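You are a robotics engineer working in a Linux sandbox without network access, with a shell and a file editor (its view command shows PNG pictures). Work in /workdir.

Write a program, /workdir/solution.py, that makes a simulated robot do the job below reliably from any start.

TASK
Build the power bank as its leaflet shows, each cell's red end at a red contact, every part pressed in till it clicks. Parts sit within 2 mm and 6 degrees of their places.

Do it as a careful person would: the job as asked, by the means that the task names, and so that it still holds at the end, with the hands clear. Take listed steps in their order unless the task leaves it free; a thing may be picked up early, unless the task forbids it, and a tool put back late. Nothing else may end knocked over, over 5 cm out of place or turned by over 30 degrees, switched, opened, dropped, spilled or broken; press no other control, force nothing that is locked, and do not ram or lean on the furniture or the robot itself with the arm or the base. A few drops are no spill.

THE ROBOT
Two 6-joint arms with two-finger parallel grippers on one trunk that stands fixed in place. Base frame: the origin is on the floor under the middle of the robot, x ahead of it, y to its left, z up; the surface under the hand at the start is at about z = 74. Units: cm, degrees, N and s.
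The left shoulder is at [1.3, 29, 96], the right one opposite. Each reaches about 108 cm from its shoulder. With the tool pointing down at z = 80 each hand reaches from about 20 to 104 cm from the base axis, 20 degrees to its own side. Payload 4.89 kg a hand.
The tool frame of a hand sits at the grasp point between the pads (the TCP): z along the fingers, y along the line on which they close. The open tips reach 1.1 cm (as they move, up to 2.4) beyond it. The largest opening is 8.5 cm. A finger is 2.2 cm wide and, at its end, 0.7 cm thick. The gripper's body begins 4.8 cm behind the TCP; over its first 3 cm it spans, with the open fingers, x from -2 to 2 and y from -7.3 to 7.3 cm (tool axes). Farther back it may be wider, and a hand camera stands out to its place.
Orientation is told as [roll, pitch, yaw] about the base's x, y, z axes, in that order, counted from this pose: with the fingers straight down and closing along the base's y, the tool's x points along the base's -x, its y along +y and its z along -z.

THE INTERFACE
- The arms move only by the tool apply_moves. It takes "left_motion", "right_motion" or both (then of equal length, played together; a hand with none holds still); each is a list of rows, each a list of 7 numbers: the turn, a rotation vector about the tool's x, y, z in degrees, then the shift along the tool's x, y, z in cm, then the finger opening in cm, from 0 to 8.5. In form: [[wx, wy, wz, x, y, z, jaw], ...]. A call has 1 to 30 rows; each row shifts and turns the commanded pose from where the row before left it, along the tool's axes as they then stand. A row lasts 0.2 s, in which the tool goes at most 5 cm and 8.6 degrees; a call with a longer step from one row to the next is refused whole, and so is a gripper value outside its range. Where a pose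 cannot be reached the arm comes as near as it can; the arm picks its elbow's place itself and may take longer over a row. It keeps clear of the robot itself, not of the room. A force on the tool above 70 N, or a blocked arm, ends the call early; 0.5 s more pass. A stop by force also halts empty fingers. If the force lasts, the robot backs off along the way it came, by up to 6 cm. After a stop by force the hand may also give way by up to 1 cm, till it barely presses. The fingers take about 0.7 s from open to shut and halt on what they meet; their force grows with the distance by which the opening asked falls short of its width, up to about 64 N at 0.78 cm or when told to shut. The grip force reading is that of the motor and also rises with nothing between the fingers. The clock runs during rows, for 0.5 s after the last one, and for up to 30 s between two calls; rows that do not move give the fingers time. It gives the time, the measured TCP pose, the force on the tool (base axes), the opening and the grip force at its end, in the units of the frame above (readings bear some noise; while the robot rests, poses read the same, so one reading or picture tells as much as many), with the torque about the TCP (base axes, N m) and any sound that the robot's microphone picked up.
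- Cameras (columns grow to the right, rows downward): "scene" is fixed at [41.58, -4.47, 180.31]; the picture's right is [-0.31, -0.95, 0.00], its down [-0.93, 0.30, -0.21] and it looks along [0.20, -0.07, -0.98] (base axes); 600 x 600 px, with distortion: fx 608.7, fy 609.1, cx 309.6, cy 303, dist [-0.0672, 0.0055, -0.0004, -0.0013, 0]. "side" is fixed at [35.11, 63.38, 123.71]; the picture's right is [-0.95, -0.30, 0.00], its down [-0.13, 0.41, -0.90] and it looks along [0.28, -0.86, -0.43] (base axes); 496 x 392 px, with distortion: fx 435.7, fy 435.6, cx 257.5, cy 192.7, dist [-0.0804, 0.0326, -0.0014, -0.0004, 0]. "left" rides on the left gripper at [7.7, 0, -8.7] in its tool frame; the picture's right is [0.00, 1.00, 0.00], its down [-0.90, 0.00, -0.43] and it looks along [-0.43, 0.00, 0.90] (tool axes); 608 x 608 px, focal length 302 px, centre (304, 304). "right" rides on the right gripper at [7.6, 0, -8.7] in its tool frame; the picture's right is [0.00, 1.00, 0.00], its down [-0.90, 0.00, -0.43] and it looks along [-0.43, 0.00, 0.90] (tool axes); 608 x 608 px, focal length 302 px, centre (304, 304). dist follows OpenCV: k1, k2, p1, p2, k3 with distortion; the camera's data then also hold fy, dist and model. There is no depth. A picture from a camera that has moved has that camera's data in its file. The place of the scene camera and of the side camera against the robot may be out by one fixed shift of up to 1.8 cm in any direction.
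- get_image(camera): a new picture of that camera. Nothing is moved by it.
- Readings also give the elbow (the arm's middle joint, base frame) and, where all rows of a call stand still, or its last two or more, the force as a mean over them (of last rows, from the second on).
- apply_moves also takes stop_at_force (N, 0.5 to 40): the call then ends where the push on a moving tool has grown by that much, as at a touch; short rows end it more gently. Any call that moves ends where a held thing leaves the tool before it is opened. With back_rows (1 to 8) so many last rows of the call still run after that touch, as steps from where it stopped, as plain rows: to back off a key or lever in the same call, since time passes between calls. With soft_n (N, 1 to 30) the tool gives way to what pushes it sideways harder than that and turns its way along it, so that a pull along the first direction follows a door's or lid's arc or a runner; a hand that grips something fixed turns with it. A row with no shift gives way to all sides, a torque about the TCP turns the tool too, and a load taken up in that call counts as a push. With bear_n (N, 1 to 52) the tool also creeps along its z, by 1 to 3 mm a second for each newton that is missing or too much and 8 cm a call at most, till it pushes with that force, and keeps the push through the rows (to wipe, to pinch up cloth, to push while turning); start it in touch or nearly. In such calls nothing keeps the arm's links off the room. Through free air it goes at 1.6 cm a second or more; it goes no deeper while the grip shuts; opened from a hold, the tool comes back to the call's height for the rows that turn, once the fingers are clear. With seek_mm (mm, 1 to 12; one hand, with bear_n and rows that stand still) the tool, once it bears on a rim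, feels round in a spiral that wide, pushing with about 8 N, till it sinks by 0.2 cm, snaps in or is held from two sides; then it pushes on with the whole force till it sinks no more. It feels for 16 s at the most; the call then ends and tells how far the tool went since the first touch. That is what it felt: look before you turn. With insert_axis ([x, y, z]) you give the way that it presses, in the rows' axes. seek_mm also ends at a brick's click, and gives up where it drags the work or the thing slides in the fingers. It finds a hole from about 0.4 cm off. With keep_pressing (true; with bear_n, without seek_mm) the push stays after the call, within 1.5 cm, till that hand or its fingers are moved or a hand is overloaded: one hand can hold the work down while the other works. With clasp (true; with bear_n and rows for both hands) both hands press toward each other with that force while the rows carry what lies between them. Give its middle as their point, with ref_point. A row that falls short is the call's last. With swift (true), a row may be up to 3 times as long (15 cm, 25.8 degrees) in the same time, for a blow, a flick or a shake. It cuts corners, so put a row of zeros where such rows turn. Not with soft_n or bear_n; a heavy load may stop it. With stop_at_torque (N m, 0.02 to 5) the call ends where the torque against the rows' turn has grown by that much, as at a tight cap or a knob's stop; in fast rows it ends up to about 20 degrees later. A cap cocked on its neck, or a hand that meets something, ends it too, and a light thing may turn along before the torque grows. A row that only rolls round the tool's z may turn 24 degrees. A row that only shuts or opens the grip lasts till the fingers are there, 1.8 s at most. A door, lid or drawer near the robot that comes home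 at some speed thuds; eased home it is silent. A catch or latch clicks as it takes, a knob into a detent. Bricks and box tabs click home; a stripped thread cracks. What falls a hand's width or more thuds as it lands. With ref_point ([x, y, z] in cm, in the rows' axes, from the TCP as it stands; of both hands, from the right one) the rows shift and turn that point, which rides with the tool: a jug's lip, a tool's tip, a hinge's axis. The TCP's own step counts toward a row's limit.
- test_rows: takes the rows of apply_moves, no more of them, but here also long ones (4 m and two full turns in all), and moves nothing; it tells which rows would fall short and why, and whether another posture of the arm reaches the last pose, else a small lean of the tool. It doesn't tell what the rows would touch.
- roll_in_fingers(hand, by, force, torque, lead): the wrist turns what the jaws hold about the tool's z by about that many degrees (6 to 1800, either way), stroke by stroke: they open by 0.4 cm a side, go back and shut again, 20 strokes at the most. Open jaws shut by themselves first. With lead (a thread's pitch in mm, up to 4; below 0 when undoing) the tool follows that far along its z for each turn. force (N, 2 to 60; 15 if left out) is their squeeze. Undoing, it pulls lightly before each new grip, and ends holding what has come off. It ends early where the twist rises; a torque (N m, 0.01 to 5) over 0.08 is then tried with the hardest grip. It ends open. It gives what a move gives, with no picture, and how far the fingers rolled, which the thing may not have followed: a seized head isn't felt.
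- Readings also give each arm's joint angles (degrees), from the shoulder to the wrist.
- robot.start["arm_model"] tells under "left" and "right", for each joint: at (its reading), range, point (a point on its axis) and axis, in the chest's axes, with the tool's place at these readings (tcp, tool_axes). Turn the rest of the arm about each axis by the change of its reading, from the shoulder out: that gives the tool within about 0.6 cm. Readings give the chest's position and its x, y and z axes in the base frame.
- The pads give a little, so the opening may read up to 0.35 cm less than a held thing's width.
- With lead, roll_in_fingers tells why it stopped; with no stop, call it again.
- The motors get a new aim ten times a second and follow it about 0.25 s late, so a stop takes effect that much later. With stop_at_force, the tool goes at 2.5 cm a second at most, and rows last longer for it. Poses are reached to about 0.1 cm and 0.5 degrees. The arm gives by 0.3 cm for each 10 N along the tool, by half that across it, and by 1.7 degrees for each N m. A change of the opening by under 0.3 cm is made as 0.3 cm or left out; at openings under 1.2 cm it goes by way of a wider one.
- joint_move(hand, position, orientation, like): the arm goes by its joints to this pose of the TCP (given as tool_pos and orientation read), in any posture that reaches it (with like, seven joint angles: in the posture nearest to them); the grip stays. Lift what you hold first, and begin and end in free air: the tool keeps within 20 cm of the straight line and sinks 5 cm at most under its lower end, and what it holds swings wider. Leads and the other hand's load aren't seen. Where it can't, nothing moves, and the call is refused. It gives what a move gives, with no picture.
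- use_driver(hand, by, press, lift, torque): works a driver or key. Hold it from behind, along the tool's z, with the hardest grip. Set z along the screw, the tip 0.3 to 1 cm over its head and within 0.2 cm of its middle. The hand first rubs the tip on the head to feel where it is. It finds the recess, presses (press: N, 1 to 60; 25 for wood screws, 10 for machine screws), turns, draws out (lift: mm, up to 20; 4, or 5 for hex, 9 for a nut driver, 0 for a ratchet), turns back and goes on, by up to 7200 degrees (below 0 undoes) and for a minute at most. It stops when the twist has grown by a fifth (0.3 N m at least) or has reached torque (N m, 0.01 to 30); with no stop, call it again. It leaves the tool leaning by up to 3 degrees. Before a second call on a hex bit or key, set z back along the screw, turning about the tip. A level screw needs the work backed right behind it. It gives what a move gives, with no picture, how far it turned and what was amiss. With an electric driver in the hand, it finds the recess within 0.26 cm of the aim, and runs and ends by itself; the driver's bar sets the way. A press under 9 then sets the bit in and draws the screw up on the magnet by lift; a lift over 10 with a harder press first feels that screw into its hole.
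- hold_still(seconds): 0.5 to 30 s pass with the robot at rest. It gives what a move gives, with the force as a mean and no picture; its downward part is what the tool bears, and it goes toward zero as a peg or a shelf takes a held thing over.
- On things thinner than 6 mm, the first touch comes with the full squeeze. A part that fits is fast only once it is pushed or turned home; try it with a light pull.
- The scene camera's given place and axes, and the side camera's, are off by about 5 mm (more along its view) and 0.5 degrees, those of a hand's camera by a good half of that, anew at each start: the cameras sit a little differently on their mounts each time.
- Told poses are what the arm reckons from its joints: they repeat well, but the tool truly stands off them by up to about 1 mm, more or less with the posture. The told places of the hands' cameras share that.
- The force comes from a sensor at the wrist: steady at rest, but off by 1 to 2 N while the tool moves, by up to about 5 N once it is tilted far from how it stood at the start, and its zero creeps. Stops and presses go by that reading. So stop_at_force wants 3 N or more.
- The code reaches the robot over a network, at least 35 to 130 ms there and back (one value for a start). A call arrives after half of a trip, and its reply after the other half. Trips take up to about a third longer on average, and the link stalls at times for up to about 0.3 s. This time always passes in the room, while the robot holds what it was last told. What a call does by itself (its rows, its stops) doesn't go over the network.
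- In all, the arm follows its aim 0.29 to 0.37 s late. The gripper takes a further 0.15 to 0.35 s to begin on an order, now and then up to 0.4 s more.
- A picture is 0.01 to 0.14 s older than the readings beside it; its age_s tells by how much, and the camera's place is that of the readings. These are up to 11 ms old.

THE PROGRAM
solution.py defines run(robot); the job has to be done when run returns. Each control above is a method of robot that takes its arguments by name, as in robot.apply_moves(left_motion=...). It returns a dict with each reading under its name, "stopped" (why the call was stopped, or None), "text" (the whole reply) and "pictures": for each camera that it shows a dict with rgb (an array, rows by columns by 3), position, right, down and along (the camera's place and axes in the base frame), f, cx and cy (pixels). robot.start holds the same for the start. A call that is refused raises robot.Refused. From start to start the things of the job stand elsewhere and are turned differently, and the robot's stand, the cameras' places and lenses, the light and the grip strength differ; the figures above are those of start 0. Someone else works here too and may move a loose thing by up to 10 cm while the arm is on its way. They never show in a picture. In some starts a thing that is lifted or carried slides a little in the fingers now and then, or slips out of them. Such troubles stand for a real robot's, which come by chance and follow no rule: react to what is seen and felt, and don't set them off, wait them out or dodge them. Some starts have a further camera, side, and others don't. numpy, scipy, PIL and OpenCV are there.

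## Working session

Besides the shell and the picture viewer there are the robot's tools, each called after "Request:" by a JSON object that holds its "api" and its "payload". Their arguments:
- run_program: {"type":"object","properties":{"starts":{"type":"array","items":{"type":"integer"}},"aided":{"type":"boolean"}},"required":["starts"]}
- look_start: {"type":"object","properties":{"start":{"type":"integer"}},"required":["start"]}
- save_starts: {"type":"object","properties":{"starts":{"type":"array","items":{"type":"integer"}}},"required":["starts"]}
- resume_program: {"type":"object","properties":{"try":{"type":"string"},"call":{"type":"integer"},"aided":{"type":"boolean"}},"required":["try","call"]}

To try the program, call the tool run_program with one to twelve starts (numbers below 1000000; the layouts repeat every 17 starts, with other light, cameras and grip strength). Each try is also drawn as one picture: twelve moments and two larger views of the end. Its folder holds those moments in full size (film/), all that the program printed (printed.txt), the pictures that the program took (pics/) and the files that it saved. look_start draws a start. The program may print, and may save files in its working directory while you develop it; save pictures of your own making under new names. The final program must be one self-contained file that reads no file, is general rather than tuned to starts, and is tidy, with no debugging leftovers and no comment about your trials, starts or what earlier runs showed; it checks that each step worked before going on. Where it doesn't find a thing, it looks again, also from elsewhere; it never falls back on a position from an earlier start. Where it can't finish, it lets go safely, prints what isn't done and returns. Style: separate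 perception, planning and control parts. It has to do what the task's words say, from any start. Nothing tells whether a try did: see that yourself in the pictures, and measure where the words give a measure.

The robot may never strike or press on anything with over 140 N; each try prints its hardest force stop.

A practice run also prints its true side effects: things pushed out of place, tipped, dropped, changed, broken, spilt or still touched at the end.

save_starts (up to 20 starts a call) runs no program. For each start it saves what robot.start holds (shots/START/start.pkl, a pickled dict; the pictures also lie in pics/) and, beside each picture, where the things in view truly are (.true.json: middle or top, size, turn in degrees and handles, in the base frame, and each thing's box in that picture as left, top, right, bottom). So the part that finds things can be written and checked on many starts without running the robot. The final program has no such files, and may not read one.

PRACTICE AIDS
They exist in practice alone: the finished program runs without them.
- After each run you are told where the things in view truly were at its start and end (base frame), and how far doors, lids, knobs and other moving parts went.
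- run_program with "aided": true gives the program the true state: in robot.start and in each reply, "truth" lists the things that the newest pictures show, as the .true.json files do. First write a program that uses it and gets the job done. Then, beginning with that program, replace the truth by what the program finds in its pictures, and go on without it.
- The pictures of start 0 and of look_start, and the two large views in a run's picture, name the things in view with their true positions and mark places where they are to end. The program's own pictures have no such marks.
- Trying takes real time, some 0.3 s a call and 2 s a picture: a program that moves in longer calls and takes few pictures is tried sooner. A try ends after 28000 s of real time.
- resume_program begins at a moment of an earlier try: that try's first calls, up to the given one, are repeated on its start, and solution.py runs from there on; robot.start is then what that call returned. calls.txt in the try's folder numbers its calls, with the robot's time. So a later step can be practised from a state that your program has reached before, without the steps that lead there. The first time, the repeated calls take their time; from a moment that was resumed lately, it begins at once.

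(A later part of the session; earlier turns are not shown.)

```bash
cd /workdir; sed -n 421,824p dev/p4_control.py
```

```text
            return 4 * repeats + (10 * clutter(views, tips) if low else 0)

        relief = scene.relief()
        if not (len(self.tried) % 3 == 2 and self.push_out(part, pose, relief, doubt)
                or self.take_as_it_lies(part, pose, seat, relief, doubt)
                or part is FUSE and self.topple(pose, relief, doubt)
                or part.foot and self.stand_up(part, pose, relief, doubt)
                or part.is_shell and tilt_of(pose) > 170 and self.flip(part, pose, relief, doubt)
                or (self.tried or part.half[0] < 3) and self.shift_bank(part, pose)
                or self.turn_over(part, pose, relief, doubt) or self.push_out(part, pose, relief, doubt)):
            if scene.room.by_the_wall(pose):
                scene.stray = None
                scene.revise(part, None, pose)
            self.tried.append(pose)
            raise Setback(f"the fingers can't get at the {part.name}")
        return False

    def examine(self, part):
        """Looks for the stray part, from high up and then from near; returns its pose and the views, or Nones."""
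        scene = self.scene
        near = [*scene.stray[:2, 3], scene.room.table + 1]
        views = self.look_around(near, 16)
        if scene.bank is not None and apart(scene.stray, scene.bank) < 15:
            showing = [view for view in views if view.sees(carry(scene.bank, WHITE.surface)).mean() > 0.5]
            if showing and not self.measure_bank(showing, least=0.45) and self.spot_bank(showing):
                self.measure_bank(showing, least=0.45)
        found = [(quality * 0.7 ** sum(apart(old, rough) < 2 for old in self.tried), rough)
                 for quality, rough in (scene.find(part, views, near, 12) if views else [])]
        for _, rough in distinct(found, 1.5)[:4]:
            views = self.look_around(part.middle(rough), 11 if part.is_shell else 7)
            for quality, pose in scene.find(part, views, part.middle(rough), 2)[:1] if views else []:
                if quality > 0.25:
                    return pose, views
        return None, None

    def look_around(self, place, height):
        """Views of a place from several sides, or none if it is out of reach."""
        height = max(height, self.headroom + 1.5 - place[2])
        solids = self.scene.built_solids()
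        arm, poses = max(((arm, views_around(arm.reach, arm.pose, place, height, solids)) for arm in self.by_turn),
                         key=lambda option: len(option[1]))
        views = []
        for pose in poses if len(poses) > 1 else []:
            self.use(arm)
            arm.jaw = 8.5
            arm.travel(pose, self.headroom)
            views.append(arm.look())
        return views

    def come_over(self, arm, hand, opening):
        self.use(arm)
        arm.jaw = opening
        arm.travel(hand @ frame(z=3), self.headroom)

    def take_as_it_lies(self, part, pose, seat, relief, doubt):
        for arm in self.by_turn if tilt_of(pose) < (6 if part is FUSE else 28) else []:
            grasp = plan_grasp(arm.reach, arm.pose, part, pose, seat, relief, doubt)
            if grasp and grasp.cost < 4.5:
                self.come_over(arm, grasp.pose @ grasp.hand, grasp.opening)
                self.lift(part, grasp.pose, grasp.pose @ grasp.hand, part.width, grasp.grazes or part is PANE)
                self.scene.stray = None
                return True
        return False

    def turn_over(self, part, pose, relief, doubt):
        """Pinches a part as it lies and lays it in the open, as nearly upright as the hand can lean."""
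        for pinch, arm in product(pinches(part, pose, relief, doubt), self.by_turn):
            if all(arm.reach.allows(pinch.hand @ frame(z=back)) for back in (0, 6)):
                self.come_over(arm, pinch.hand, pinch.opening)
                self.lift(part, pose, pinch.hand, pinch.width, pinch.grazes, rough=True)
                self.lay_aside(pinch.lean)
                return True
        return False

    def push(self, part, pose, relief, doubt, shifts, rise):
        """Pushes a part by the best of these shifts with the shut fingers, their tips this high above the ground."""
        for arm in self.by_turn:
            plan = plan_push(arm.reach, part, pose, self.scene.ways_out(part, pose, shifts, doubt), relief, doubt)
            if plan:
                hand, stroke = plan
                self.tried.append(hand)
                self.come_over(arm, hand, 0)
                arm.set_jaw(0)
                arm.move(raised(hand, 0.8), stop_at_force=8)
                start = raised(hand, arm.bear_down(raised(hand, -0.4), 2.5, 0.15) - 0.4 + rise)
                arm.move(start)
                self.scene.stray = frame(*stroke) @ pose
                arm.move(frame(*stroke) @ start, stride=0.5, stop_at_force=12)
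                arm.move(raised(frame(*0.9 * stroke) @ start, 3))
                return True
        return False

    def push_out(self, part, pose, relief, doubt):
        """Pushes a part away from what keeps the fingers off it; a shell only along or across itself."""
        heading = levelled(pose if abs(pose[2, 0]) < 0.7 else pose @ frame(yaw=90))[:3, :3]
        lengths, skip = ((4.5, 9, 13), 8) if part.is_shell else ((2.5, 4.5), 4)
        shifts = np.concatenate([ring(length, [0])[::skip] @ heading.T for length in lengths])
        return self.push(part, pose, relief, doubt, shifts, 0.12)

    def shift_bank(self, part, pose):
        """Takes the bank by its sides and slides it away from a part that lies right beside it."""
        scene = self.scene
        site, relief = scene.retreat(part, pose), Relief([*scene.loose_solids(), (pose, part.box(0.4))], scene.room.table)
        for arm in self.by_turn if site is not None else []:
            grasp = plan_grasp(arm.reach, arm.pose, WHITE, scene.bank, site, relief)
            if grasp:
                self.come_over(arm, scene.bank @ grasp.hand @ frame(z=2), grasp.opening)
                arm.seize(WHITE, scene.bank, scene.bank @ grasp.hand, WHITE.width, False)
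                try:
                    arm.move(site @ grasp.hand, stride=0.5, stop_at_force=15)
                finally:
                    scene.bank = frame(*(arm.let_go(1.0) - scene.bank)[:2, 3]) @ scene.bank
                arm.move(raised(arm.aim, 5), stride=1.5)
                self.tried = []
                return True
        return False

    def topple(self, pose, relief, doubt):
        """Lays flat a fuse that stands on a narrow side."""
        shifts = np.outer((-1.2, 1.2), levelled(pose)[:3, 0])
        return abs(pose[2, 0]) < 0.3 and self.push(FUSE, pose, relief, doubt, shifts, 0.8)

    def stand_up(self, part, pose, relief, doubt):
        """Takes a part that lies on its side by its foot and gives it to the other hand, which takes its head."""
        (lying, hand), width = by_its_foot(part, pose), part.foot[2]
        giver = next((arm for arm in self.by_turn if arm.reach.allows(hand)), None)
        if (abs(pose[2, 0]) < 0.92 if part is FUSE else abs(pose[2, 2]) > 0.2) or not giver:
            return False
        if relief.leeway(hand, width + 1, width) < -0.2 or doubt(hand, width + 1) > 1:
            return False
        self.come_over(giver, hand, width + 1)
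        self.lift(part, lying, hand, width, part is FUSE)
        _, hold = holds_on(part)[0]
        (taker, pose), views = self.hold_out(hold), []
        for side in (-4, 4):
            taker.travel(pose @ hold @ frame(0, side, 4.5), self.headroom)
            views.append(taker.look())
        fingers = [(giver.pose, box) for box in hand_blocks(width)]
        pose, support = follow(part, pose, views, HANDED, lambda view: fingers, 0.5, 0)
        if min(support) < 0.4:
            raise Setback(f"the {part.name} is not where it should be in the other hand")
        self.hand_over(pose, hold @ frame(z=0.1 * (part is FUSE)))
        self.scene.stray = None
        return True

    def flip(self, part, pose, relief, doubt):
        """Takes a shell that lies face down and gives it to the other hand, which lays it down face up."""
        (under, over), opening = from_both_faces(part), part.width + 1
        for giver, lying in product(self.by_turn, (pose, pose @ frame(yaw=180))):
            hand = lying @ under
            if giver.reach.allows(hand) and relief.leeway(hand, opening, part.width) > 0 and doubt(hand, opening) < 5:
                self.come_over(giver, hand, opening)
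                self.lift(part, lying, hand, part.width, False)
                taker, pose = self.hold_out(over)
                taker.travel(pose @ over @ frame(z=6), self.headroom)
                self.hand_over(pose, over)
                self.lay_aside(FLIP_LEAN)
                return True
        return False

    def hold_out(self, hold):
        """Brings the load to where the idle hand can take this hold on it; returns that hand and the load's pose."""
        giver, taker = self.by_turn
        level = self.scene.room.table + 8.7 + giver.load.half[0]
        place = meeting(level, *(hold if arm is taker else inverse(giver.grip) for arm in self.arms))
        giver.travel(place @ inverse(giver.grip), self.headroom)
        taker.jaw = giver.load.width + giver.load.margin
        return taker, giver.pose @ giver.grip

    def hand_over(self, pose, hold):
        """The idle hand takes the load, which is at this pose, and becomes the working one."""
        giver, taker = self.by_turn
        part = giver.load
        taker.move(pose @ hold @ frame(z=2.5))
        taker.seize(part, pose, pose @ hold, part.width, part is FUSE)
        self.arm = taker
        giver.let_go(1.0)
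        giver.move(giver.aim @ frame(z=4), stride=1.0)
        self.park(giver)

    def lay_aside(self, lean):
        scene, arm = self.scene, self.arm
        sites, relief = scene.clearings(arm.load, self.SIDING, scene.loose_solids() + scene.bank_solids()), scene.relief()
        goals = (plan_put_down(arm.reach, arm.load, arm.grip, pitch, sites, relief) for pitch in (lean, lean / 2, 0))
        goal = next((goal for goal in goals if goal is not None), None)
        if goal is None:
            raise Setback(f"there is no room to lay down the {arm.load.name}")
        self.put_down(goal)

    def put_down(self, goal):
        """Lowers the load by touch from above this pose of the hand; it is then the stray part."""
        arm = self.arm
        arm.travel(raised(goal, 0.9), self.headroom)
        arm.bear_down(raised(goal, -0.6), 2.5, 0.2)
        self.scene.stray = arm.let_go(1.0)
        arm.move(raised(arm.aim @ frame(z=2), 0.5), raised(arm.aim @ frame(z=3), 2), stride=1.5)

    # ------------------------------------------------------------ setting and pressing

    def lay_out_shell(self):
        """Moves the bottom shell to the building site."""
        scene = self.scene
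        if not self.surveys:
            self.survey()
        site = scene.clearings(WHITE, self.SITE, scene.loose_solids(but=next(iter(scene.loose.get(WHITE, [])), None)))[0]
        self.take(WHITE, site)
        goal = site @ inverse(self.arm.grip)
        self.arm.travel(raised(goal, LOOSE_TOP), self.headroom)
        if self.arm.bear_down(raised(goal, -0.4), 3) > 1.0:
            scene.room.mark(site, WHITE.box(), bare=False)
            raise Setback("something lies on the building site")
        pose = self.arm.let_go(1.0)
        scene.bank = frame(*pose[:2, 3], scene.room.table, yaw_of(pose))
        self.arm.move(raised(self.arm.aim, 3))

    def fit(self):
        """Takes the step's part, sets it into its seat, presses it home and checks it; goes on from any of these."""
        if self.step in self.scene.done:
            return
        if not self.clicked:
            self.take(self.step.part, self.scene.seat(self.step))
        if self.arm.load:
            self.set_in(self.step, self.line_up(self.step))
        if not self.clicked:
            self.press_home(self.step)
        self.check_seated(self.step)

    def line_up(self, step):
        """Measures the seat and the held part; returns the hand's pose with the part in its seat."""
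        scene, arm, part = self.scene, self.arm, step.part
        hover = self.headroom - 0.25 - scene.room.table - step.seat[2, 3] - part.bottom
        for attempt in range(5):
            over = raised(scene.seat(step) @ inverse(arm.grip), hover)
            views = []
            for pose in seat_views(part, scene.bank, over, arm.pose, attempt > 0):
                if views and part.is_shell:
                    arm.move(pose, stride=2.0)
                else:
                    arm.travel(pose, self.headroom - 0.25)
                views.append(arm.look())
                self.measure_load(views[-1])
            if self.measure_bank(views, least=0.5 if attempt else 0.63):
                goal = scene.seat(step) @ inverse(arm.grip)
                if apart(goal, over) < (0.5 if part.half[0] < 3 else 1.5):
                    arm.move(raised(goal, hover), stride=3.0)
                    return goal
            elif not self.spot_bank(views):
                self.find_bank()
        scene.stray = arm.pose @ arm.grip
        raise Setback(f"the seat of the {part.name} is not to be seen")

    def set_in(self, step, goal):
        """Lowers the held part into its seat and lets go of it."""
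        arm = self.arm
        lower = {FUSE: self.push_in_fuse, GREY: self.lower_shell, COVER: self.lower_shell,
                 CELL: self.lower_cell}.get(step.part, self.lower_part)
        self.wedged = False
        if not lower(step, goal):
            arm.move(raised(goal, step.release + 1.5), stride=1.0)
            raise Setback(f"the {step.part.name} does not enter its seat")
        self.scene.stray = arm.let_go()
        if step.part is FUSE:
            arm.draw_out(raised(goal, 0.8))
        arm.move(raised(goal, step.release + 2.5), stride=1.0)

    def lower_part(self, step, goal):
        self.arm.settle(raised(goal, step.release + 0.45), 0.04)
        return self.arm.bear_down(raised(goal, step.release), 5, 0.25) < 0.3

    def lower_cell(self, step, goal):
        """A cell has little play along its bay, so it is aimed just before it is let go."""
        self.arm.move(raised(goal, step.release + 0.45))
        if self.arm.bear_down(raised(goal, step.release), 5, 0.25) > 0.3:
            return False
        self.arm.settle(raised(goal, step.release), (0.03, 0.15))
        return True

    def lower_shell(self, step, goal):
        """Lowers a shell by touch; while it hangs on the tabs of the one below, it is swayed from side to side."""
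        arm = self.arm
        arm.settle(raised(goal, step.release + 0.25), 0.03)
        height = arm.bear_down(goal, 2, 0.1)
        for sway in (0.17, -0.2, 0.25):
            if height > 0.15:
                arm.play([arm.aim @ frame(y=side * sway) for side in (1, 1, -1, -1, 0, 0)])
                height = arm.bear_down(goal, 1.5, 0.1)
        return height < step.release

    def push_in_fuse(self, step, goal):
        """Aims once more from just above the slot and pushes the fuse in while holding it."""
        arm = self.arm
        arm.move(raised(goal, 1.0))
        view = arm.look()
        self.measure_load(view)
        self.measure_bank([view], shifts=(0.15,), least=0.5)
        goal = self.scene.seat(step) @ inverse(arm.grip)
        arm.settle(raised(goal, 0.85), 0.02)
        return arm.bear_down(raised(goal, -0.1), 38, 0.25) < 0.5 or arm.clicked

    def press_home(self, step):
        """Checks how the part lies in its seat and presses it with the shut fingers till it clicks.

        A cell that lies aslant would jam, so it is set in anew; one that has jammed is pressed on its high end.
        """
        scene, arm, part = self.scene, self.arm, step.part
        tips = self.facing(scene.seat(step)) @ frame(z=step.face + fingertip(0))
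        self.presses += 1
        if apart(arm.pose, tips) > 1:
            arm.jaw = part.width + 0.5
            arm.travel(raised(tips, 2.5), self.headroom)
        heights = []
        for turn, spot_x in enumerate(step.spots * (1 if len(step.spots) > 1 else 2)):
            slant, above = self.check_ready(step), 0.6 * step.release + 0.15
            if part is CELL and abs(slant) > CELL_SLANT:
                if not self.wedged:
                    raise Setback("the cell lies aslant in its bay")
                spot_x, above = -2.3 * np.sign(slant), above + 0.4
            tips = self.facing(scene.seat(step) @ frame(spot_x, 0, step.face + fingertip(0)))
            arm.jaw = 0
            arm.move(raised(tips, 2.5), raised(tips, 2.5))
            arm.set_jaw(0)
            arm.move(raised(tips, above))
            self.wedged = True
            arm.bear_down(raised(tips, -0.5), step.force + 4 * min(turn + self.presses - 1, 3 if part is CELL else 2))
            heights.append(arm.pose[2, 3] - tips[2, 3])
            arm.move(raised(tips, 2.5), stride=1.5)
            if arm.clicked and heights[-1] < 0.2:
                return
            arm.set_jaw(part.width + 0.5)
        if self.presses < 5 or max(heights) > 0.05:
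            raise Setback(f"the {part.name} has not clicked in")
        print(f"The {part.name} is pressed down to its depth, but no click was heard.")

    def check_ready(self, step):
        """Looks at the bank and at the part in its seat, at a cell from two sides; returns the part's pitch."""
        scene, arm, part = self.scene, self.arm, step.part
        views = [arm.look()]
        if part is CELL:
            arm.move(*seat_views(part, scene.bank, raised(arm.aim, 0.5), arm.pose, False))
            views.append(arm.look())
        pose, support = follow(part, raised(scene.seat(step), 0.5 * step.release), views, LYING / (1 if part is CELL else 3))
        if not part.is_shell:
            self.measure_bank(views, [(pose, part.box(0.1))], (0.4,))
        elif min(support) > 0.6:
            scene.bank_under(part, pose)
        if part is not PANE and (min(support) < 0.35 or apart(pose, scene.seat(step)) > 0.45):
            raise Setback(f"the {part.name} does not lie ready in its seat")
        return pitch_of(pose)

    def facing(self, pose):
        """This pose of the hand or its half turn, whichever is nearer."""
        return min((pose, pose @ frame(yaw=180)), key=lambda hand: abs(wrapped(yaw_of(hand) - yaw_of(self.arm.pose))))

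    def check_seated(self, step):
        """Looks down on a part that has clicked and on the bank, which the press may have shifted."""
        scene, arm, part = self.scene, self.arm, step.part
        scene.done.append(step)
        scene.stray, arm.jaw = None, 3
        arm.travel(top_view(arm.reach, part, self.facing(scene.seat(step)), self.headroom + 0.5), self.headroom)
        view = arm.look()
        if self.measure_bank([view]) and part is not PANE:
            pose, (support,) = follow(part, scene.seat(step), [view], FLAT, shift=0.3)
            if support > 0.6 and apart(pose, scene.seat(step)) > 0.2:
                print(f"The {part.name} has clicked but seems {10 * apart(pose, scene.seat(step)):.0f} mm off its place.")

    # ------------------------------------------------------------ getting clear

    def recover(self):
        """Lifts the hands clear and parks the idle one; the working one keeps what it still holds."""
        for arm in self.by_turn[::-1]:
            try:
                arm.play([arm.aim] * 2)
                if arm.load and (arm.has_lost or arm.clicked or arm is not self.arm):
                    pose = arm.let_go(0.4 if arm.clicked else 1.0)
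                    self.scene.stray = pose if arm is self.arm else self.scene.stray
                elif not arm.load and arm.squeeze > 4 and arm.opening > 0.05:
                    arm.set_jaw(arm.opening + 0.8)
                back = arm.pose @ frame(z=2.5)
                arm.move(back, raised(back, max(0, self.headroom + 2.5 - back[2, 3])), stride=1.5)
                if arm is not self.arm:
                    self.park(arm)
            except Setback as setback:
                print(f"Setback: {setback}")

    def finish(self):
        """Puts down what is still held and takes the hands away."""
        if self.arm.load:
            self.persist(lambda: self.arm.load and self.lay_aside(0))
        self.arm.jaw = 8.5
        self.park(self.arm)


def run(robot):
    builder = Builder(robot)
    try:
        builder.build()
    except (Setback, robot.Refused) as reason:
        print(f"Giving up: {reason}")
    try:
        builder.finish()
    except (Setback, robot.Refused) as reason:
        print(f"The hands may not be clear: {reason}")
    missing = [step.part.name for step in LEAFLET if step not in builder.scene.done]
    print("Not fitted: " + ", ".join(missing) if missing else "The power bank is built; every part clicked in.")
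```

```bash
cd /workdir; cat dev/p1_model.py
```

```text
"""Builds the power bank in the order of its leaflet.

Model       the parts' shapes, colours and seats, and the shape of the hand
Perception  finds parts by their colours and measures them by their edges
Planning    chooses the building site, viewpoints, grasps and the arm
Control     moves the arms, sets and presses each part and checks it

Lengths are in cm, angles in degrees, forces in N. A pose is a 4x4 matrix. A part's
x axis points to the bank's port end and its z axis up. A hand's pose has its
origin at the TCP, z from the fingertips to the wrist, y along the line on which
the fingers close and x away from the camera.
"""
from collections import Counter
from dataclasses import dataclass, field, replace
from functools import lru_cache
from itertools import product

import cv2
import numpy as np
from scipy.ndimage import map_coordinates, maximum_filter1d, minimum_filter1d, uniform_filter1d
from scipy.spatial.transform import Rotation


# ======================================================================== Model

def frame(x=0.0, y=0.0, z=0.0, yaw=0.0, pitch=0.0, roll=0.0):
    pose = np.eye(4)
    pose[:3, :3] = Rotation.from_euler("xyz", [roll, pitch, yaw], degrees=True).as_matrix()
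    pose[:3, 3] = x, y, z
    return pose


def twist(motion):
    """The pose of a shift followed by a rotation vector."""
    pose = np.eye(4)
    pose[:3, :3] = Rotation.from_rotvec(motion[3:6], degrees=True).as_matrix()
    pose[:3, 3] = motion[:3]
    return pose


def untwist(pose):
    return np.r_[pose[:3, 3], Rotation.from_matrix(pose[:3, :3]).as_rotvec(degrees=True)]


def inverse(pose):
    return np.linalg.inv(pose)


def carry(pose, points):
    return np.asarray(points, float) @ pose[:3, :3].T + pose[:3, 3]


def yaw_of(pose):
    return np.degrees(np.arctan2(pose[1, 0], pose[0, 0]))


def pitch_of(pose):
    return -np.degrees(np.arcsin(np.clip(pose[2, 0], -1, 1)))


def roll_of(pose):
    return np.degrees(np.arctan2(pose[2, 1], pose[2, 2]))


def tilt_of(pose):
    return np.degrees(np.arccos(np.clip(pose[2, 2], -1, 1)))


def levelled(pose):
    return frame(*pose[:3, 3], yaw_of(pose))


def raised(pose, height):
    return frame(z=height) @ pose


def apart(a, b):
    """The horizontal distance between two poses."""
    return np.linalg.norm(a[:2, 3] - b[:2, 3])


def wrapped(angle):
    return (angle + 180) % 360 - 180


def lattice(xs, ys, zs):
    return np.stack(np.meshgrid(xs, ys, zs, indexing="ij"), -1).reshape(-1, 3).astype(float)


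def oblong(x, y, half_x, half_y, z):
    return lattice((x - half_x, x + half_x), (y - half_y, y + half_y), z)


def rounded(half_x, half_y, radius, zs):
    """The corners of a box with round upright edges."""
    turn = np.radians(np.arange(0, 91, 22.5))
    arc = np.c_[half_x + radius * (np.cos(turn) - 1), half_y + radius * (np.sin(turn) - 1)]
    return np.array([[*(point * sign), z] for point in arc for sign in product((-1, 1), repeat=2)
                     for z in np.atleast_1d(zs)])


def ring(radius, heights):
    turn = np.radians(np.arange(0, 360, 11.25))
    return np.array([[radius * np.cos(a), radius * np.sin(a), z] for a in turn for z in heights])


def barrel(radius, ends):
    return ring(radius, ends)[:, [2, 0, 1]]


def block(xs, ys, zs):
    """A box as its lowest and highest corner."""
    return np.sort(np.array([xs, ys, zs], float), axis=1).T


TABLE = 74.0

# Mixes of red, green and blue that are higher inside a patch than around it.
LIGHT, DARK = (1 / 3, 1 / 3, 1 / 3), (-1 / 3, -1 / 3, -1 / 3)
RED, GREEN, TEAL = (1, -1, 0), (-1, 1, 0), (-1, 0.5, 0.5)
YELLOW, ORANGE, NOT_TEAL = (0.5, 0.5, -1), (1, 0, -1), (1, -0.5, -0.5)


@dataclass(eq=False)
class Patch:
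    """A convex body or mark whose outline can be seen; `along` keeps the edges of one axis only."""
    points: np.ndarray
    tint: tuple
    along: int = None
    weight: float = 1.0


@dataclass(eq=False)
class Skin:
    """Points on a part's surface, each with its colour and a normal as long as its share of the area."""
    points: np.ndarray
    normals: np.ndarray
    colours: np.ndarray

    def __add__(self, other):
        return Skin(*(np.concatenate(pair) for pair in zip(vars(self).values(), vars(other).values())))

    @property
    def core(self):
        """The middle of what has the main colour."""
        return np.average(self.points, 0, np.linalg.norm(self.normals, axis=1) * (self.colours == self.colours[0]))

    @property
    def radius(self):
        return np.linalg.norm(self.points - self.core, axis=1).mean()

    def marked(self, colour, xs, ys, zs):
        low, high = block(xs, ys, zs)
        return replace(self, colours=np.where(np.all((low <= self.points) & (self.points <= high), 1), colour, self.colours))


def cuboid(colour, xs, ys, zs, pitch):
    box = block(xs, ys, zs)
    size = box[1] - box[0]
    ticks = [np.linspace(*ends, 2 * int(np.ceil(np.ptp(ends) / pitch)) + 1)[1::2] for ends in box.T]
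    points, normals = [], []
    for axis, side in product(range(3), range(2)):
        face = lattice(*(box[side, k] if k == axis else ticks[k] for k in range(3)))
        points += [*face]
        normals += [np.eye(3)[axis] * (2 * side - 1) * size.prod() / size[axis] / len(face)] * len(face)
    return Skin(np.array(points), np.array(normals), np.full(len(points), colour))


def drum(colour, radius, ends, pitch, axes=(0, 1, 2)):
    """A cylinder along the last of the axes."""
    levels = np.linspace(*ends, 2 * int(np.ceil(np.ptp(ends) / pitch)) + 1)[1::2]
    wall = ring(radius, levels).reshape(32, -1, 3)[::2].reshape(-1, 3)
    lids = np.concatenate([ring(share * radius, ends).reshape(32, 2, 3)[::4].reshape(-1, 3) for share in (0.5, 0.87)])
    normals = np.r_[wall * [1, 1, 0] * 2 * np.pi * np.ptp(ends) / len(wall),
                    np.sign(lids - np.mean(ends)) * [0, 0, 2 * np.pi * radius ** 2 / len(lids)]]
    order = np.argsort(axes)
    return Skin(np.r_[wall, lids][:, order], normals[:, order], np.full(len(normals), colour))


@dataclass(eq=False)
class Part:
    name: str
    half: tuple                 # half its length and width
    top: float                  # its highest level above its origin
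    rests: tuple                # heights above the table at which its origin is looked for
    signature: list             # (colour, points that have it); the first point is the anchor
    patches: list
    walls: list = field(default_factory=list)       # boxes that hide its own marks
    body: list = field(default_factory=list)        # boxes that it fills, where its own box is too coarse
    skin: Skin = None           # for parts that can come to lie in any way; it begins with the main colour
    back: str = None            # the colour of its underside, if that is a plain oblong
    turns: tuple = (0,)         # yaws under which it is the same part
    tip_level: float = 0.3      # level of the fingertips on it in a grasp
    grip_shift: float = 0.0     # place of the fingers along it in a grasp
    squeeze: float = 0.35
    margin: float = 1.2         # how much wider than it the fingers open
    foot: tuple = None          # a grasp from the side that leaves its head free: fingertips' depth, level and width
    bottom: float = 0.0

    @property
    def width(self):
        return 2 * self.half[1]

    @property
    def is_shell(self):
        return self.half[0] > 5

    @property
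    def surface(self):
        return (self.skin or cuboid("any", *self.box().T, 0.4)).points

    def middle(self, pose):
        return carry(pose, self.box().mean(0))

    def box(self, grow=0.0):
        x, y = self.half[0] + grow, self.half[1] + grow
        return block((-x, x), (-y, y), (self.bottom - grow, self.top + grow))


BAY_Y, BAY_X = 1.11, (-5.76, 1.35)
CELL_SLANT = 4.0        # a cell that slants more than this has an end on a wall of its bay


def shell(name, floor, rim, tone, marks, fittings, **grasp):
    """A shell with four bays, their marks at the level `floor`, and its rim at the level `rim`."""
    plus, minus, dividers = (-3.32, 3.79), (-8.12, -1.015), ((-2.29, -2.03), (4.81, 5.01))
    patches = [Patch(lattice((9.11, 9.3), (-2, 2), rim), LIGHT, 1),
               Patch(lattice((-9.3, -9.11), (-2, 2), rim), LIGHT, 1),
               Patch(lattice((-8.8, -2.5), (-0.1, 0.1), rim), LIGHT, 0),
               Patch(lattice((-1.8, 4.6), (-0.1, 0.1), rim), LIGHT, 0)]
    patches += [Patch(lattice(xs, (-2, 2), rim + 0.29), LIGHT, 1) for xs in dividers]
    walls = [block(xs, (-2.12, 2.12), (0, rim + 0.28)) for xs in dividers]
    walls += [block((-9.1, 4.8), (-0.1, 0.1), (0, rim - 0.01)), block((-9.3, 9.3), (-2.55, 2.55), (0, floor - 0.02))]
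    for side in (-1, 1):
        y = side * BAY_Y
        patches += [Patch(lattice((-7.5, 4.7), (side * 2.12, side * 2.55), rim), LIGHT, 0),
                    Patch(lattice((6.2, 8.8), (side * 2.36, side * 2.55), rim), LIGHT, 0)]
        patches += [Patch(oblong(x, y, 0.115, 0.44, floor), DARK, weight=2) for x in minus]
        for x in plus:
            patches += [Patch(oblong(x, y, 0.115, 0.44, floor), RED, weight=2),
                        Patch(oblong(x, y, 0.44, 0.115, floor), RED, weight=2)]
        walls += [block((-9.3, 9.3), (side * 2.12, side * 2.55), (0, rim - 0.01)),
                  block((side * 9.11, side * 9.3), (-2.55, 2.55), (0, rim - 0.01))]
        tabs = [(xs, (side * 2.12, side * 2.33)) for xs in ((5.15, 6.05), (-8.5, -7.6))]
        walls += [block(xs, ys, (0, rim + 0.28)) for xs, ys in [*tabs, ((side * 8.87, side * 9.09), (-0.6, 0.6))]]
    floors = lattice((-6.5, -4.6, 0.5, 2.5), (-BAY_Y, BAY_Y), floor)
    signature = [("reddish", lattice(plus[1], (BAY_Y, -BAY_Y), floor)),
                 ("reddish", lattice(plus[0], (BAY_Y, -BAY_Y), floor)),
                 ("plain", floors), (tone, floors)]
    return Part(name, (9.3, 2.55), rim + 0.3, (0.0,), signature, patches + marks, walls + fittings,
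                back="plain", margin=1.8, **grasp)


WHITE = shell("white bottom shell", 0.26, 1.2, "whitish", [], [], tip_level=0.45)

FUSE_X, FUSE_Y = 5.5, 0.9
GREY = shell("grey middle shell", 1.17, 2.08, "greyish",
             [Patch(oblong(FUSE_X, y, 0.075, 0.57, 1.94), DARK, weight=3) for y in (-FUSE_Y, FUSE_Y)],
             [block((5.1, 5.9), (-1.67, 1.67), (0, 1.92))], tip_level=0.9)

CELL = Part(
    "cell", (3.25, 0.92), 0.92, (0.92, 1.4),
    [("red", lattice((2.7, 2.45, 2.95), (0, -0.4, 0.4), 0.75)),
     ("green", lattice((-2.8, -1.6, -0.4, 0.8, 1.7), (-0.45, 0, 0.45), 0.75)),
     ("green", lattice((-2.8, -2.2), (-0.45, 0, 0.45), 0.75)),
     ("green", lattice((1.0, 1.7), (-0.45, 0, 0.45), 0.75))],
    [Patch(np.r_[barrel(0.91, (-3.15, 2.27)), barrel(0.84, [-3.22])], GREEN),
     Patch(np.r_[barrel(0.91, (2.27, 3.13)), barrel(0.84, [3.2])], RED)],
    [block((-3.1, 3.1), (-y, y), (-z, z)) for y, z in ((0.8, 0.4), (0.4, 0.8), (0.63, 0.63))],
    skin=drum("green", 0.91, (-3.2, 2.27), 0.7, (1, 2, 0)) + drum("red", 0.91, (2.27, 3.2), 0.35, (1, 2, 0)),
    tip_level=-0.28, squeeze=0.4, margin=1.1, bottom=-0.92)

TORCH = Part(
    "torch module", (1.4, 1.1), 0.9, (1.3, 0.3),
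    [("yellow", lattice(1.07, (0, -0.55, 0.55), 0.9)),
     ("light", lattice((-0.8, -0.4, 0.0), (-0.5, 0, 0.5), 0.9)),
     ("not yellow", lattice((-0.8, -0.2, 2.0), (-0.5, 0.5), 0.9)),
     ("not green", lattice((-0.8, 0.5), (-0.5, 0.5), 0.9))],
    [Patch(lattice((-1.12, 0.32), (-0.82, 0.82), 0.9), LIGHT),
     Patch(lattice((0.75, 1.39), (-0.92, 0.92), 0.9), YELLOW)],
    skin=cuboid("black", (-1.4, 1.4), (-1.1, 1.1), (0, 0.9), 0.35).marked("white", (-1.12, 0.32), (-0.82, 0.82), (0.89, 1))
    .marked("yellow", (0.75, 1.39), (-0.92, 0.92), (0.89, 1)).marked("yellow", (1.39, 2), (-0.7, 0.7), (0.1, 0.8)),
    tip_level=0.45)

BOARD = Part(
    "control board", (1.35, 2.0), 1.1, (1.3, 0.3),
    [("green", np.r_[lattice(-1.05, (0, -1.6, -0.8), 0.78), lattice((-0.3, 0.5), (-1.6, 0.35), 0.78)]),
     ("not green", lattice((-0.35, 0.35), (-0.85, -0.35), 0.78)),
     ("not green", np.r_[lattice((-2.0, 2.0), (-1, 1), 0.78), lattice(0, (-2.6, 2.6), 0.78)]),
     ("dark", lattice((-0.35, 0.35), (-0.85, -0.35), 0.78)),
     ("yellowish", lattice(1.09, (-1.0, -0.6, -0.2), 0.78))],
    [Patch(rounded(1.35, 2.0, 0.1, (0.65, 0.78)), GREEN),
     Patch(lattice((-0.75, 0.75), (-1.2, 0.0), 0.78), RED),
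     Patch(lattice((0.98, 1.2), (-1.32, 0.1), 0.78), ORANGE)],
    body=[block((-1.35, 1.35), (-2, 2), (0, 0.78)), block((-0.35, 0.35), (1.18, 1.88), (0, 1.1))],
    skin=(cuboid("green", (-1.35, 1.35), (-2, 2), (0.65, 0.78), 0.35).marked("dark", (-0.75, 0.75), (-1.2, 0), (0.77, 1))
          .marked("yellowish", (0.98, 1.3), (-1.32, 0.1), (0.77, 1)).marked("any", (-0.8, 1.3), (0.5, 1.9), (0.77, 1))
          .marked("any", (-1.3, -0.1), (-1.9, 1.9), (0, 0.66)).marked("any", (-0.1, 1.3), (-1.8, -0.3), (0, 0.66))
          .marked("not green", (0.6, 1.3), (0.5, 1.4), (0, 0.66))
          + cuboid("dark", (-1.25, -0.35), (-1.75, 1.75), (0, 0.65), 0.4).marked("any", (-1.24, 0), (-2, 2), (0.01, 1))
          + cuboid("not green", (0.1, 1.35), (-1.7, -0.45), (0.05, 0.65), 0.4).marked("any", (0, 2), (-2, 0), (0.06, 1))),
    tip_level=0.42)

FUSE = Part(
    "fuse", (0.2, 0.55), 1.6, (0.6,),
    [("red", lattice(0, (0, -0.3, 0.3), (1.4, 1.55))),
     ("not red", np.r_[lattice((-0.95, 0.95), (-0.4, 0.4), 1.3), lattice(0, (-1.2, 1.2), 1.3)]),
     ("not green", ring(1.5, [1.3])[::4])],
    [Patch(lattice((-0.2, 0.2), (-0.55, 0.55), (0.8, 1.6)), RED)],
    skin=(cuboid("red", (-0.2, 0.2), (-0.55, 0.55), (0.8, 1.6), 0.16)
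          + cuboid("metal", (-0.03, 0.03), (-0.53, 0.53), (0, 0.8), 0.2).marked("any", (-1, 1), (-0.2, 0.2), (0, 1))),
    turns=(0, 180), tip_level=1.22, grip_shift=0.65, squeeze=1.1, foot=(0.15, 0, 1.1))

DISPLAY = Part(
    "display", (1.1, 0.9), 0.9, (1.3, 0.3),
    [("green", lattice(0.65, (-0.05, -0.3, 0.2), 0.9)),
     ("not green", np.r_[lattice((-0.5, 0.0, 1.05), (-0.4, 0.4), 0.9), lattice(0.65, (-0.8, 0.8), 0.9)]),
     ("not green", lattice((-0.9, 0.1, 1.05), (-0.75, 0.75), 0.9)),
     ("dim", lattice((-0.75, -0.35, 0.05), (-0.55, 0, 0.55), 0.9))],
    [Patch(lattice((-0.99, 0.99), (-0.79, 0.79), 0.9), DARK),
     Patch(lattice((0.47, 0.84), (-0.5, 0.4), 0.9), GREEN)],
    skin=sum((cuboid("white", xs, ys, (0.89, 0.9), 0.4) for side in (-1, 1)
              for xs, ys in (((-1.1, 1.1), (0.79 * side, 0.9 * side)), ((0.99 * side, 1.1 * side), (-0.8, 0.8)))),
             cuboid("white", (-1.1, 1.1), (-0.9, 0.9), (0, 0.9), 0.28).marked("black", (-1, 1), (-0.8, 0.8), (0.89, 1))
             .marked("green", (0.47, 0.84), (-0.5, 0.4), (0.89, 1)).marked("any", (-0.8, 0.3), (-0.55, 0.55), (0.89, 1))),
    back="plain", tip_level=0.5)

PORT_X, WINDOW_Y, BUTTON_Y = 7.52, -0.6, 1.5
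COVER = Part(
    "top cover", (9.3, 2.55), 1.3, (0.0,),
    [("teal", np.r_[lattice(-8.4, (0, -1.8, 1.8), 1.3), lattice((-4, 0, 5.3), (-1.9, 1.9), 1.3)]),
     ("teal", lattice((6.6, 8.5), 1.9, 1.3)),
     ("not teal", lattice((7.0, 8.0), (-1.1, -0.1), 1.3)),
     ("not teal", np.r_[lattice(-10.5, (-1, 1), 1.3), lattice((-7, 7), (-3.8, 3.8), 0.6)])],
    [Patch(rounded(9.29, 2.54, 0.6, 1.28), TEAL),
     Patch(oblong(PORT_X, WINDOW_Y, 1.36, 1.16, 1.3), NOT_TEAL, weight=2),
     Patch(oblong(PORT_X, BUTTON_Y, 0.275, 0.275, 1.3), NOT_TEAL, weight=2)],
    skin=cuboid("teal", (-9.3, 9.3), (-2.55, 2.55), (0, 1.3), 0.6), back="teal", tip_level=0.4, margin=1.8)

PANE = Part(
    "window pane", (1.35, 1.15), 0.3, (1.3, 0.3),
    [("smoked", lattice((0, -0.95, 0.95), (0, -0.75, 0.75), 0.3)),
     ("pale", np.r_[lattice((-2.4, 2.4), (-0.8, 0.8), 0.3), lattice((-1, 1), (-2.2, 2.2), 0.3)])],
    [Patch(lattice((-1.35, 1.35), (-1.15, 1.15), 0.3), DARK)],
    skin=cuboid("shaded", (-1.35, 1.35), (-1.15, 1.15), (0, 0.3), 0.3), turns=(0, 180), tip_level=-0.06)

STEM = 0.6
BUTTON = Part(
    "power button", (0.6, 0.6), 1.2, (0.0, 0.5),
    [("orange", lattice((0, -0.25, 0.25), (0, -0.25, 0.25), 1.1)),
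     ("not orange", ring(1.3, [0.9])[::4])],
    [Patch(np.r_[ring(0.59, (STEM, 1.1)), ring(0.52, [1.2])], ORANGE)],
    skin=drum("orange", 0.6, (STEM, 1.2), 0.15) + drum("orange", 0.25, (0, STEM - 0.01), 0.1),
    turns=tuple(range(0, 360, 30)), tip_level=0.75, foot=(0.35, -0.62, 0.5))


@dataclass(eq=False)
class Step:
    part: Part
    seat: np.ndarray            # the part's pose in the frame of the bottom shell
    release: float              # how far above its seat the fingers let go of it
    face: float                 # level of the face that is pressed, above its origin
    spots: tuple = (0.0,)       # places along it where it is pressed, in turn
    force: float = 45           # how hard it is pressed at first


def cell_steps(level):
    return [Step(CELL, frame(x, y, level), 1.1, 0.92, force=22) for x in BAY_X[::-1] for y in (-BAY_Y, BAY_Y)]


LEAFLET = [*cell_steps(1.18),
           Step(TORCH, frame(7.31, 0, 0.29), 0.2, 0.9),
           Step(GREY, frame(z=1.2), 0.3, 2.08, (1.0, 3.2, -5.5, 0.0)),
           *cell_steps(3.28),
           Step(BOARD, frame(PORT_X, 0, 2.37), 0.55, 0.78),
           Step(FUSE, frame(FUSE_X, -FUSE_Y, 2.42), 0.0, 1.6, (0.65,)),
           Step(FUSE, frame(FUSE_X, FUSE_Y, 2.42), 0.0, 1.6, (0.65,)),
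           Step(DISPLAY, frame(PORT_X, WINDOW_Y, 3.15), 0.15, 0.9),
           Step(COVER, frame(z=3.28), 0.35, 1.3, (0.0, 4.5, -6.0, 2.0)),
           Step(PANE, frame(PORT_X, WINDOW_Y, 4.28), 0.44, 0.3),
           Step(BUTTON, frame(PORT_X, BUTTON_Y, 4.03), 0.25, 1.2)]


def filled(host, places):
    """A shell as it looks with cells at these places."""
    if not len(places):
        return host
    caps, wraps = (np.concatenate([points + place for place in places]) for _, points in CELL.signature[:2])
    marks = np.concatenate([points for _, points in host.signature[:2]])
    bare = [mark for mark in marks if np.abs(places[:, :2] + [2.4, 0] - mark[:2]).sum(1).min() > 0.5]
    signature = [("red", caps), ("green", wraps)] + ([("reddish", np.array(bare))] if bare else [])
    patches = [replace(patch, points=patch.points + place, weight=0.3) for place in places for patch in CELL.patches]
    walls = [wall + place for place in places for wall in CELL.walls]
    return replace(host, signature=signature, patches=host.patches + patches, walls=host.walls + walls,
                   top=places[0, 2] + CELL.top)


CAMERA = (-7.7, 0, 8.7)     # about where the camera is on a hand


def fingertip(opening):
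    """How far the fingertips reach beyond the TCP."""
    return float(np.interp(opening, [0, 2, 3.5, 5, 6.8, 8.5], [2.33, 2.35, 2.26, 2.05, 1.63, 1.02]))


def hand_blocks(opening):
    """Boxes around the fingers, their links and the gripper's body, in the hand's frame."""
    gap, tip = opening / 2, -fingertip(opening) - 0.05
    blocks = [block((-2.3, 2.3), (-7.9, 7.9), (4.1, 9))]
    for side in (-1, 1):
        blocks += [block((-1.1, 1.1), (side * gap, side * (gap + 0.7)), (tip, 5)),
                   block((-1.4, 1.4), (side * (gap + 0.1), side * (gap + 1.5)), (tip + 1.6, 5)),
                   block((-1.9, 1.9), (side * (gap + 0.1), side * (gap + 4.9)), (tip + 3.7, 5))]
    return blocks
```

```bash
cd /workdir; cat tmp/ed.py; cat dev/hook.py | head -120; cat tmp/chk.py
```

```text
def edit(p,*pairs):
    p='/workdir/dev/'+{'1':'p1_model','2':'p2_perception','3':'p3_planning','4':'p4_control'}.get(p,p)+'.py'
    s=open(p).read()
    for a,b in pairs:
        assert s.count(a)==1,(p,a,s.count(a));s=s.replace(a,b)
    open(p,'w').write(s)


# ---- dev hooks
import pickle as _pk, base64 as _b64
_L=open('log.txt','w',buffering=1);_S={'n':0,'t':0,'truth':None,'quiet':0,'q':[]}
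_NM={'white bottom shell':'white bottom','grey middle shell':'grey middle','cell':'lithium','torch module':'torch','control board':'control','fuse':'fuse','display':'charge','top cover':'top cover','window pane':'pane','power button':'button'}
def _f(T): return f'({T[0,3]:.2f},{T[1,3]:.2f},{T[2,3]:.2f}) y{yaw_of(T):.1f} p{pitch_of(T):.1f} r{roll_of(T):.1f}'
def _log(*a): print(f"[{_S['n']}]",*a,file=_L)
def _true(part,pose,truth):
    c=[t for t in truth or [] if _NM[part.name.split(',')[0]] in t['name']]
    if not c: return ''
    mid=carry(pose,(0,0,(part.top+part.bottom)/2 if 'shell' not in part.name else (0.75 if 'white' in part.name else 1.19)))
    t=min(c,key=lambda t:np.linalg.norm(t['centre']-mid));k=len(part.turns)
    return f"err {np.round(mid-t['centre'],2)} {wrapped((yaw_of(pose)-t['yaw'])*k)/k:.1f} tilt {t['tilt']}"
class _Cap(Exception): pass
class _Skip(Exception): pass
class _R:
    def __init__(s,r): s.r=r;s.start=r.start;s.Refused=r.Refused
    def __getattr__(s,k):
        def f(**a):
            drop=False
            if _S['n']>globals().get('CAP',1150)+_S.get('n0',0): raise _Cap()
            if _S.get('until') and _S['n']>_S['until']: _S['until']=0;raise _Skip()
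            if k=='apply_moves' and _S.get('drop') is not None and _S['b'].arm.load and _S['b'].arm.side+'_motion' in a:
                arm=_S['b'].arm;key=arm.side+'_motion';rows=a[key];n=int(_S['drop']);_S['drop']-=len(rows)+2
                if n<len(rows):
                    n=max(n,0);a[key]=[r[:6]+[r[6] if i<n else min(8.5,arm.gap+0.9)] for i,r in enumerate(rows[:n+2])]+[[0]*6+[min(8.5,arm.gap+0.9)]]*(len(rows)<29);drop=True;_S['drop']=None;_S['force']=np.random.default_rng(_S['n']).random()<globals().get('FORCE',0);_log('INJECT',arm.load.name)
            d=getattr(s.r,k)(**a)
            if drop: d['stopped']='the held thing left the tool (injected)'
            _S['n']+=1;_S['t']=d.get('time',_S['t'])
            if k=='get_image':
                _S['truth']=d.get('truth');_S['pic']=d['pictures'][a['camera']]
                if d.get('heard'): _log('heard',d['heard'])
            else:
                h='left' if 'left_motion' in a else 'right';rows=a.get(h+'_motion',[]);w=d[h+'_gripper_width']
                _log(h[0],len(rows),d[h+'_tool_pos'],d[h+'_orientation'],f"tip {d[h+'_tool_pos'][2]-fingertip(w)-74:.2f} F",d[h+'_force'],'w',w,d[h+'_grip_force'],d.get('heard',''),d['stopped'] or '',*[x for x in d['text'].split('\n') if 'short' in x or 'reach' in x][:1])
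            return d
        return f
_look=Arm.look
def _look2(s):
    v=_look(s);pic=_S['pic'];v.truth=_S['truth'];v.n=_S['n']
    _pk.dump(dict(hand=v.hand,side=s.side,white=s.eye.white,corr=s.eye.correction,opening=s.gap+0.25 if s.load else s.opening,png=cv2.imencode('.png',pic['rgb'][...,::-1])[1].tobytes(),cam={k:x for k,x in pic.items() if k!='rgb'},truth=v.truth,load=s.load and s.load.name,grip=s.grip),open(f'v{v.n}.pkl','wb'));return v
Arm.look=_look2
_measure=measure
def measure(part,sightings,prior,spread,mount_spread=None):
    pose,sup=_measure(part,sightings,prior,spread,mount_spread);v=sightings[-1][0]
    if not _S['quiet']:
        _log('   fit',part.name,[x[0].n for x in sightings],_f(pose),np.round(sup,2),_true(part,pose,v.truth),'inhand '+_f(inverse(v.hand)@pose) if spread is HELD else '')
        if mount_spread is not None: _log('   cal',np.round(untwist(v.eye.correction),3))
    return pose,sup
_sight=sight
def sight(view,part,*a,**k):
    _S['quiet']+=1;r=_sight(view,part,*a,**k);_S['quiet']-=1
    _log('   sight',part.name,view.n,' | '.join(f'{q:.2f} {_f(p)[:-12]}' for q,p in r[:4])) if not _S['q'] else 0;return r
_survey=Builder.survey
def _survey2(b):
    _S['q']=1;_survey(b);_S['q']=0;W=b.scene.wanted();_log('survey wall',b.scene.room.wall,*[p.name[:7]+' '+' '.join(f'({x[0,3]:.0f},{x[1,3]:.0f})' for x in v[:W[p]]) for p,v in b.scene.loose.items()]);_pk.dump(b.scene.room.__dict__,open('room.pkl','wb'))
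Builder.survey=_survey2
def _state(b):
    return dict(n=_S['n'],room=dict(b.scene.room.__dict__,bare=np.packbits(b.scene.room.bare)),loose={p.name:v for p,v in b.scene.loose.items()},bank=b.scene.bank,done=[LEAFLET.index(x) for x in b.scene.done],arm=b.arm.side,
                arms=[(a.eye.white,a.eye.correction,a.aim,a.jaw,a.reach.shoulder) for a in b.arms])
_persist=Builder.persist
def _persist2(b,action,*a):
    _S['b']=b;k=LEAFLET.index(b.step) if action.__name__=='fit' else action.__name__
    if isinstance(k,int):
        _pk.dump(_state(b),open(f'state{k}.pkl','wb'))
        if k>=STOP: raise Setback('dev stop')
    _S['k']=k;_S['left']=_S.get('inject',lambda k:0)(k)
    _log('=====',k,b.step.part.name if isinstance(k,int) else '',f"t={_S['t']}")
    if not globals().get('SKIP') or not isinstance(k,int): return _persist(b,action,*a)
    _S['until']=_S['n']+SKIP
    try: _persist(b,action,*a);_S['until']=0
    except (_Skip,Setback) as e:
        _S['until']=0;_S['drop']=None;print('FAILED',k,b.step.part.name,e)
        if b.step.part.is_shell and k<10: raise Setback('dev')
        for arm in b.arms: arm.aim=arm.pose
        b.recover()
        if b.arm.load: b.lay_aside(0)
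        if b.step.part.is_shell: raise Setback('dev')
        if b.step not in b.scene.done: b.scene.done.append(b.step)
        b.scene.stray=None
Builder.persist=_persist2
_S['inject']=globals().get('INJECT',lambda k:0)
_take=Builder.take
def _take2(b,part,seat):
    _S['b']=b;_S['drop']=None;_take(b,part,seat)
    if _S.get('left') and b.arm.load:
        _S['left']-=1;_S['drop']=np.random.default_rng(int(abs(b.arm.pose[0,3])*1e4)).uniform(-4,24)
Builder.take=_take2
_setin=Builder.set_in
def _setin2(b,*a): _S['drop']=None;_setin(b,*a)
Builder.set_in=_setin2
_find=Scene.find
def _find2(sc,part,views,near,radius):
    import time;t=time.time();_S['quiet']+=1;r=_find(sc,part,views,near,radius);_S['quiet']-=1
    tr=[x for v in views for x in v.truth or []]
    _pk.dump(dict(state=_state(_S['b']),stray=sc.stray,part=part.name,views=[v.n for v in views],near=near,radius=radius,res=r),open(f'find{views[-1].n}.pkl','wb'))
    _log('   FIND',part.name,[v.n for v in views],f'{time.time()-t:.0f}s',' | '.join(f'{q:.2f} {np.round(part.middle(p),1)} t{tilt_of(p):.0f} {_true(part,p,tr)}' for q,p in r[:3]));return r
Scene.find=_find2
_seize=Arm.seize
def _seize2(s,part,pose,hand,width,grazes,doubt=False):
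    _log('   SEIZE',part.name,_f(hand),f'w{width:.2f} grazes {grazes} doubt {doubt}');return _seize(s,part,pose,hand,width,grazes,doubt)
Arm.seize=_seize2
_aside=Builder.lay_aside
def _aside2(b,lean): _log('   ASIDE lean',lean);_aside(b,lean)
Builder.lay_aside=_aside2
_slide=Builder.push
def _slide2(b,part,pose,relief,doubt,shifts,rise):
    n=_S['n'];r=_slide(b,part,pose,relief,doubt,shifts,rise);_log('   SLIDE',len(shifts),r,np.round((b.scene.stray-pose)[:2,3],1) if r else '');return r
Builder.push=_slide2
_retrieve=Builder.retrieve
def _retrieve2(b,part,seat):
    if _S.get('force') and not b.tried: b.tried=[frame(),frame()]
    _S['force']=0;return _retrieve(b,part,seat)
Builder.retrieve=_retrieve2
def print(*a,**k):
    import builtins
    if 'file' in k: return builtins.print(*a,**k)
    _log('PRINT',*a)
    if not str(a[0]).startswith('Setback'): builtins.print(f"[{_S['n']}]",*[str(x)[:100] for x in a])
"""chk.py RUNPREFIX : for each try the last picture of the open bank and the last picture"""
import sys,glob,json,cv2,numpy as np
tiles=[]
for d in sorted(glob.glob(f'/workdir/runs/{sys.argv[1]}_start*')):
    ps=sorted([p for p in glob.glob(d+'/pics/*.png') if 'left' in p or 'right' in p],key=lambda p:int(p.split('/')[-1].split('_')[0]))
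    last=np.array(json.load(open(ps[-1][:-3]+'json'))['position'])
    pick=None
    for p in ps[::-1]:
        im=cv2.imread(p).astype(float)+8;pos=np.array(json.load(open(p[:-3]+'json'))['position'])
        b,g,r=im[...,0],im[...,1],im[...,2]
        green=((g>1.35*r)&(g>1.35*b)).mean()
        if green>0.01 and np.linalg.norm(pos[:2]-last[:2])<8: pick=p;break
    row=[]
    for p in (pick,ps[-1]):
        im=cv2.imread(p)[60:320,174:434];im=cv2.resize(im,(330,330),interpolation=cv2.INTER_CUBIC)
        cv2.putText(im,d.split('start')[-1],(4,18),0,0.6,(0,255,255),2);row.append(im)
    tiles.append(np.vstack(row))
while len(tiles)%5: tiles.append(tiles[0]*0)
cv2.imwrite('a.png',np.vstack([np.hstack(tiles[i:i+5]) for i in range(0,len(tiles),5)]))
```

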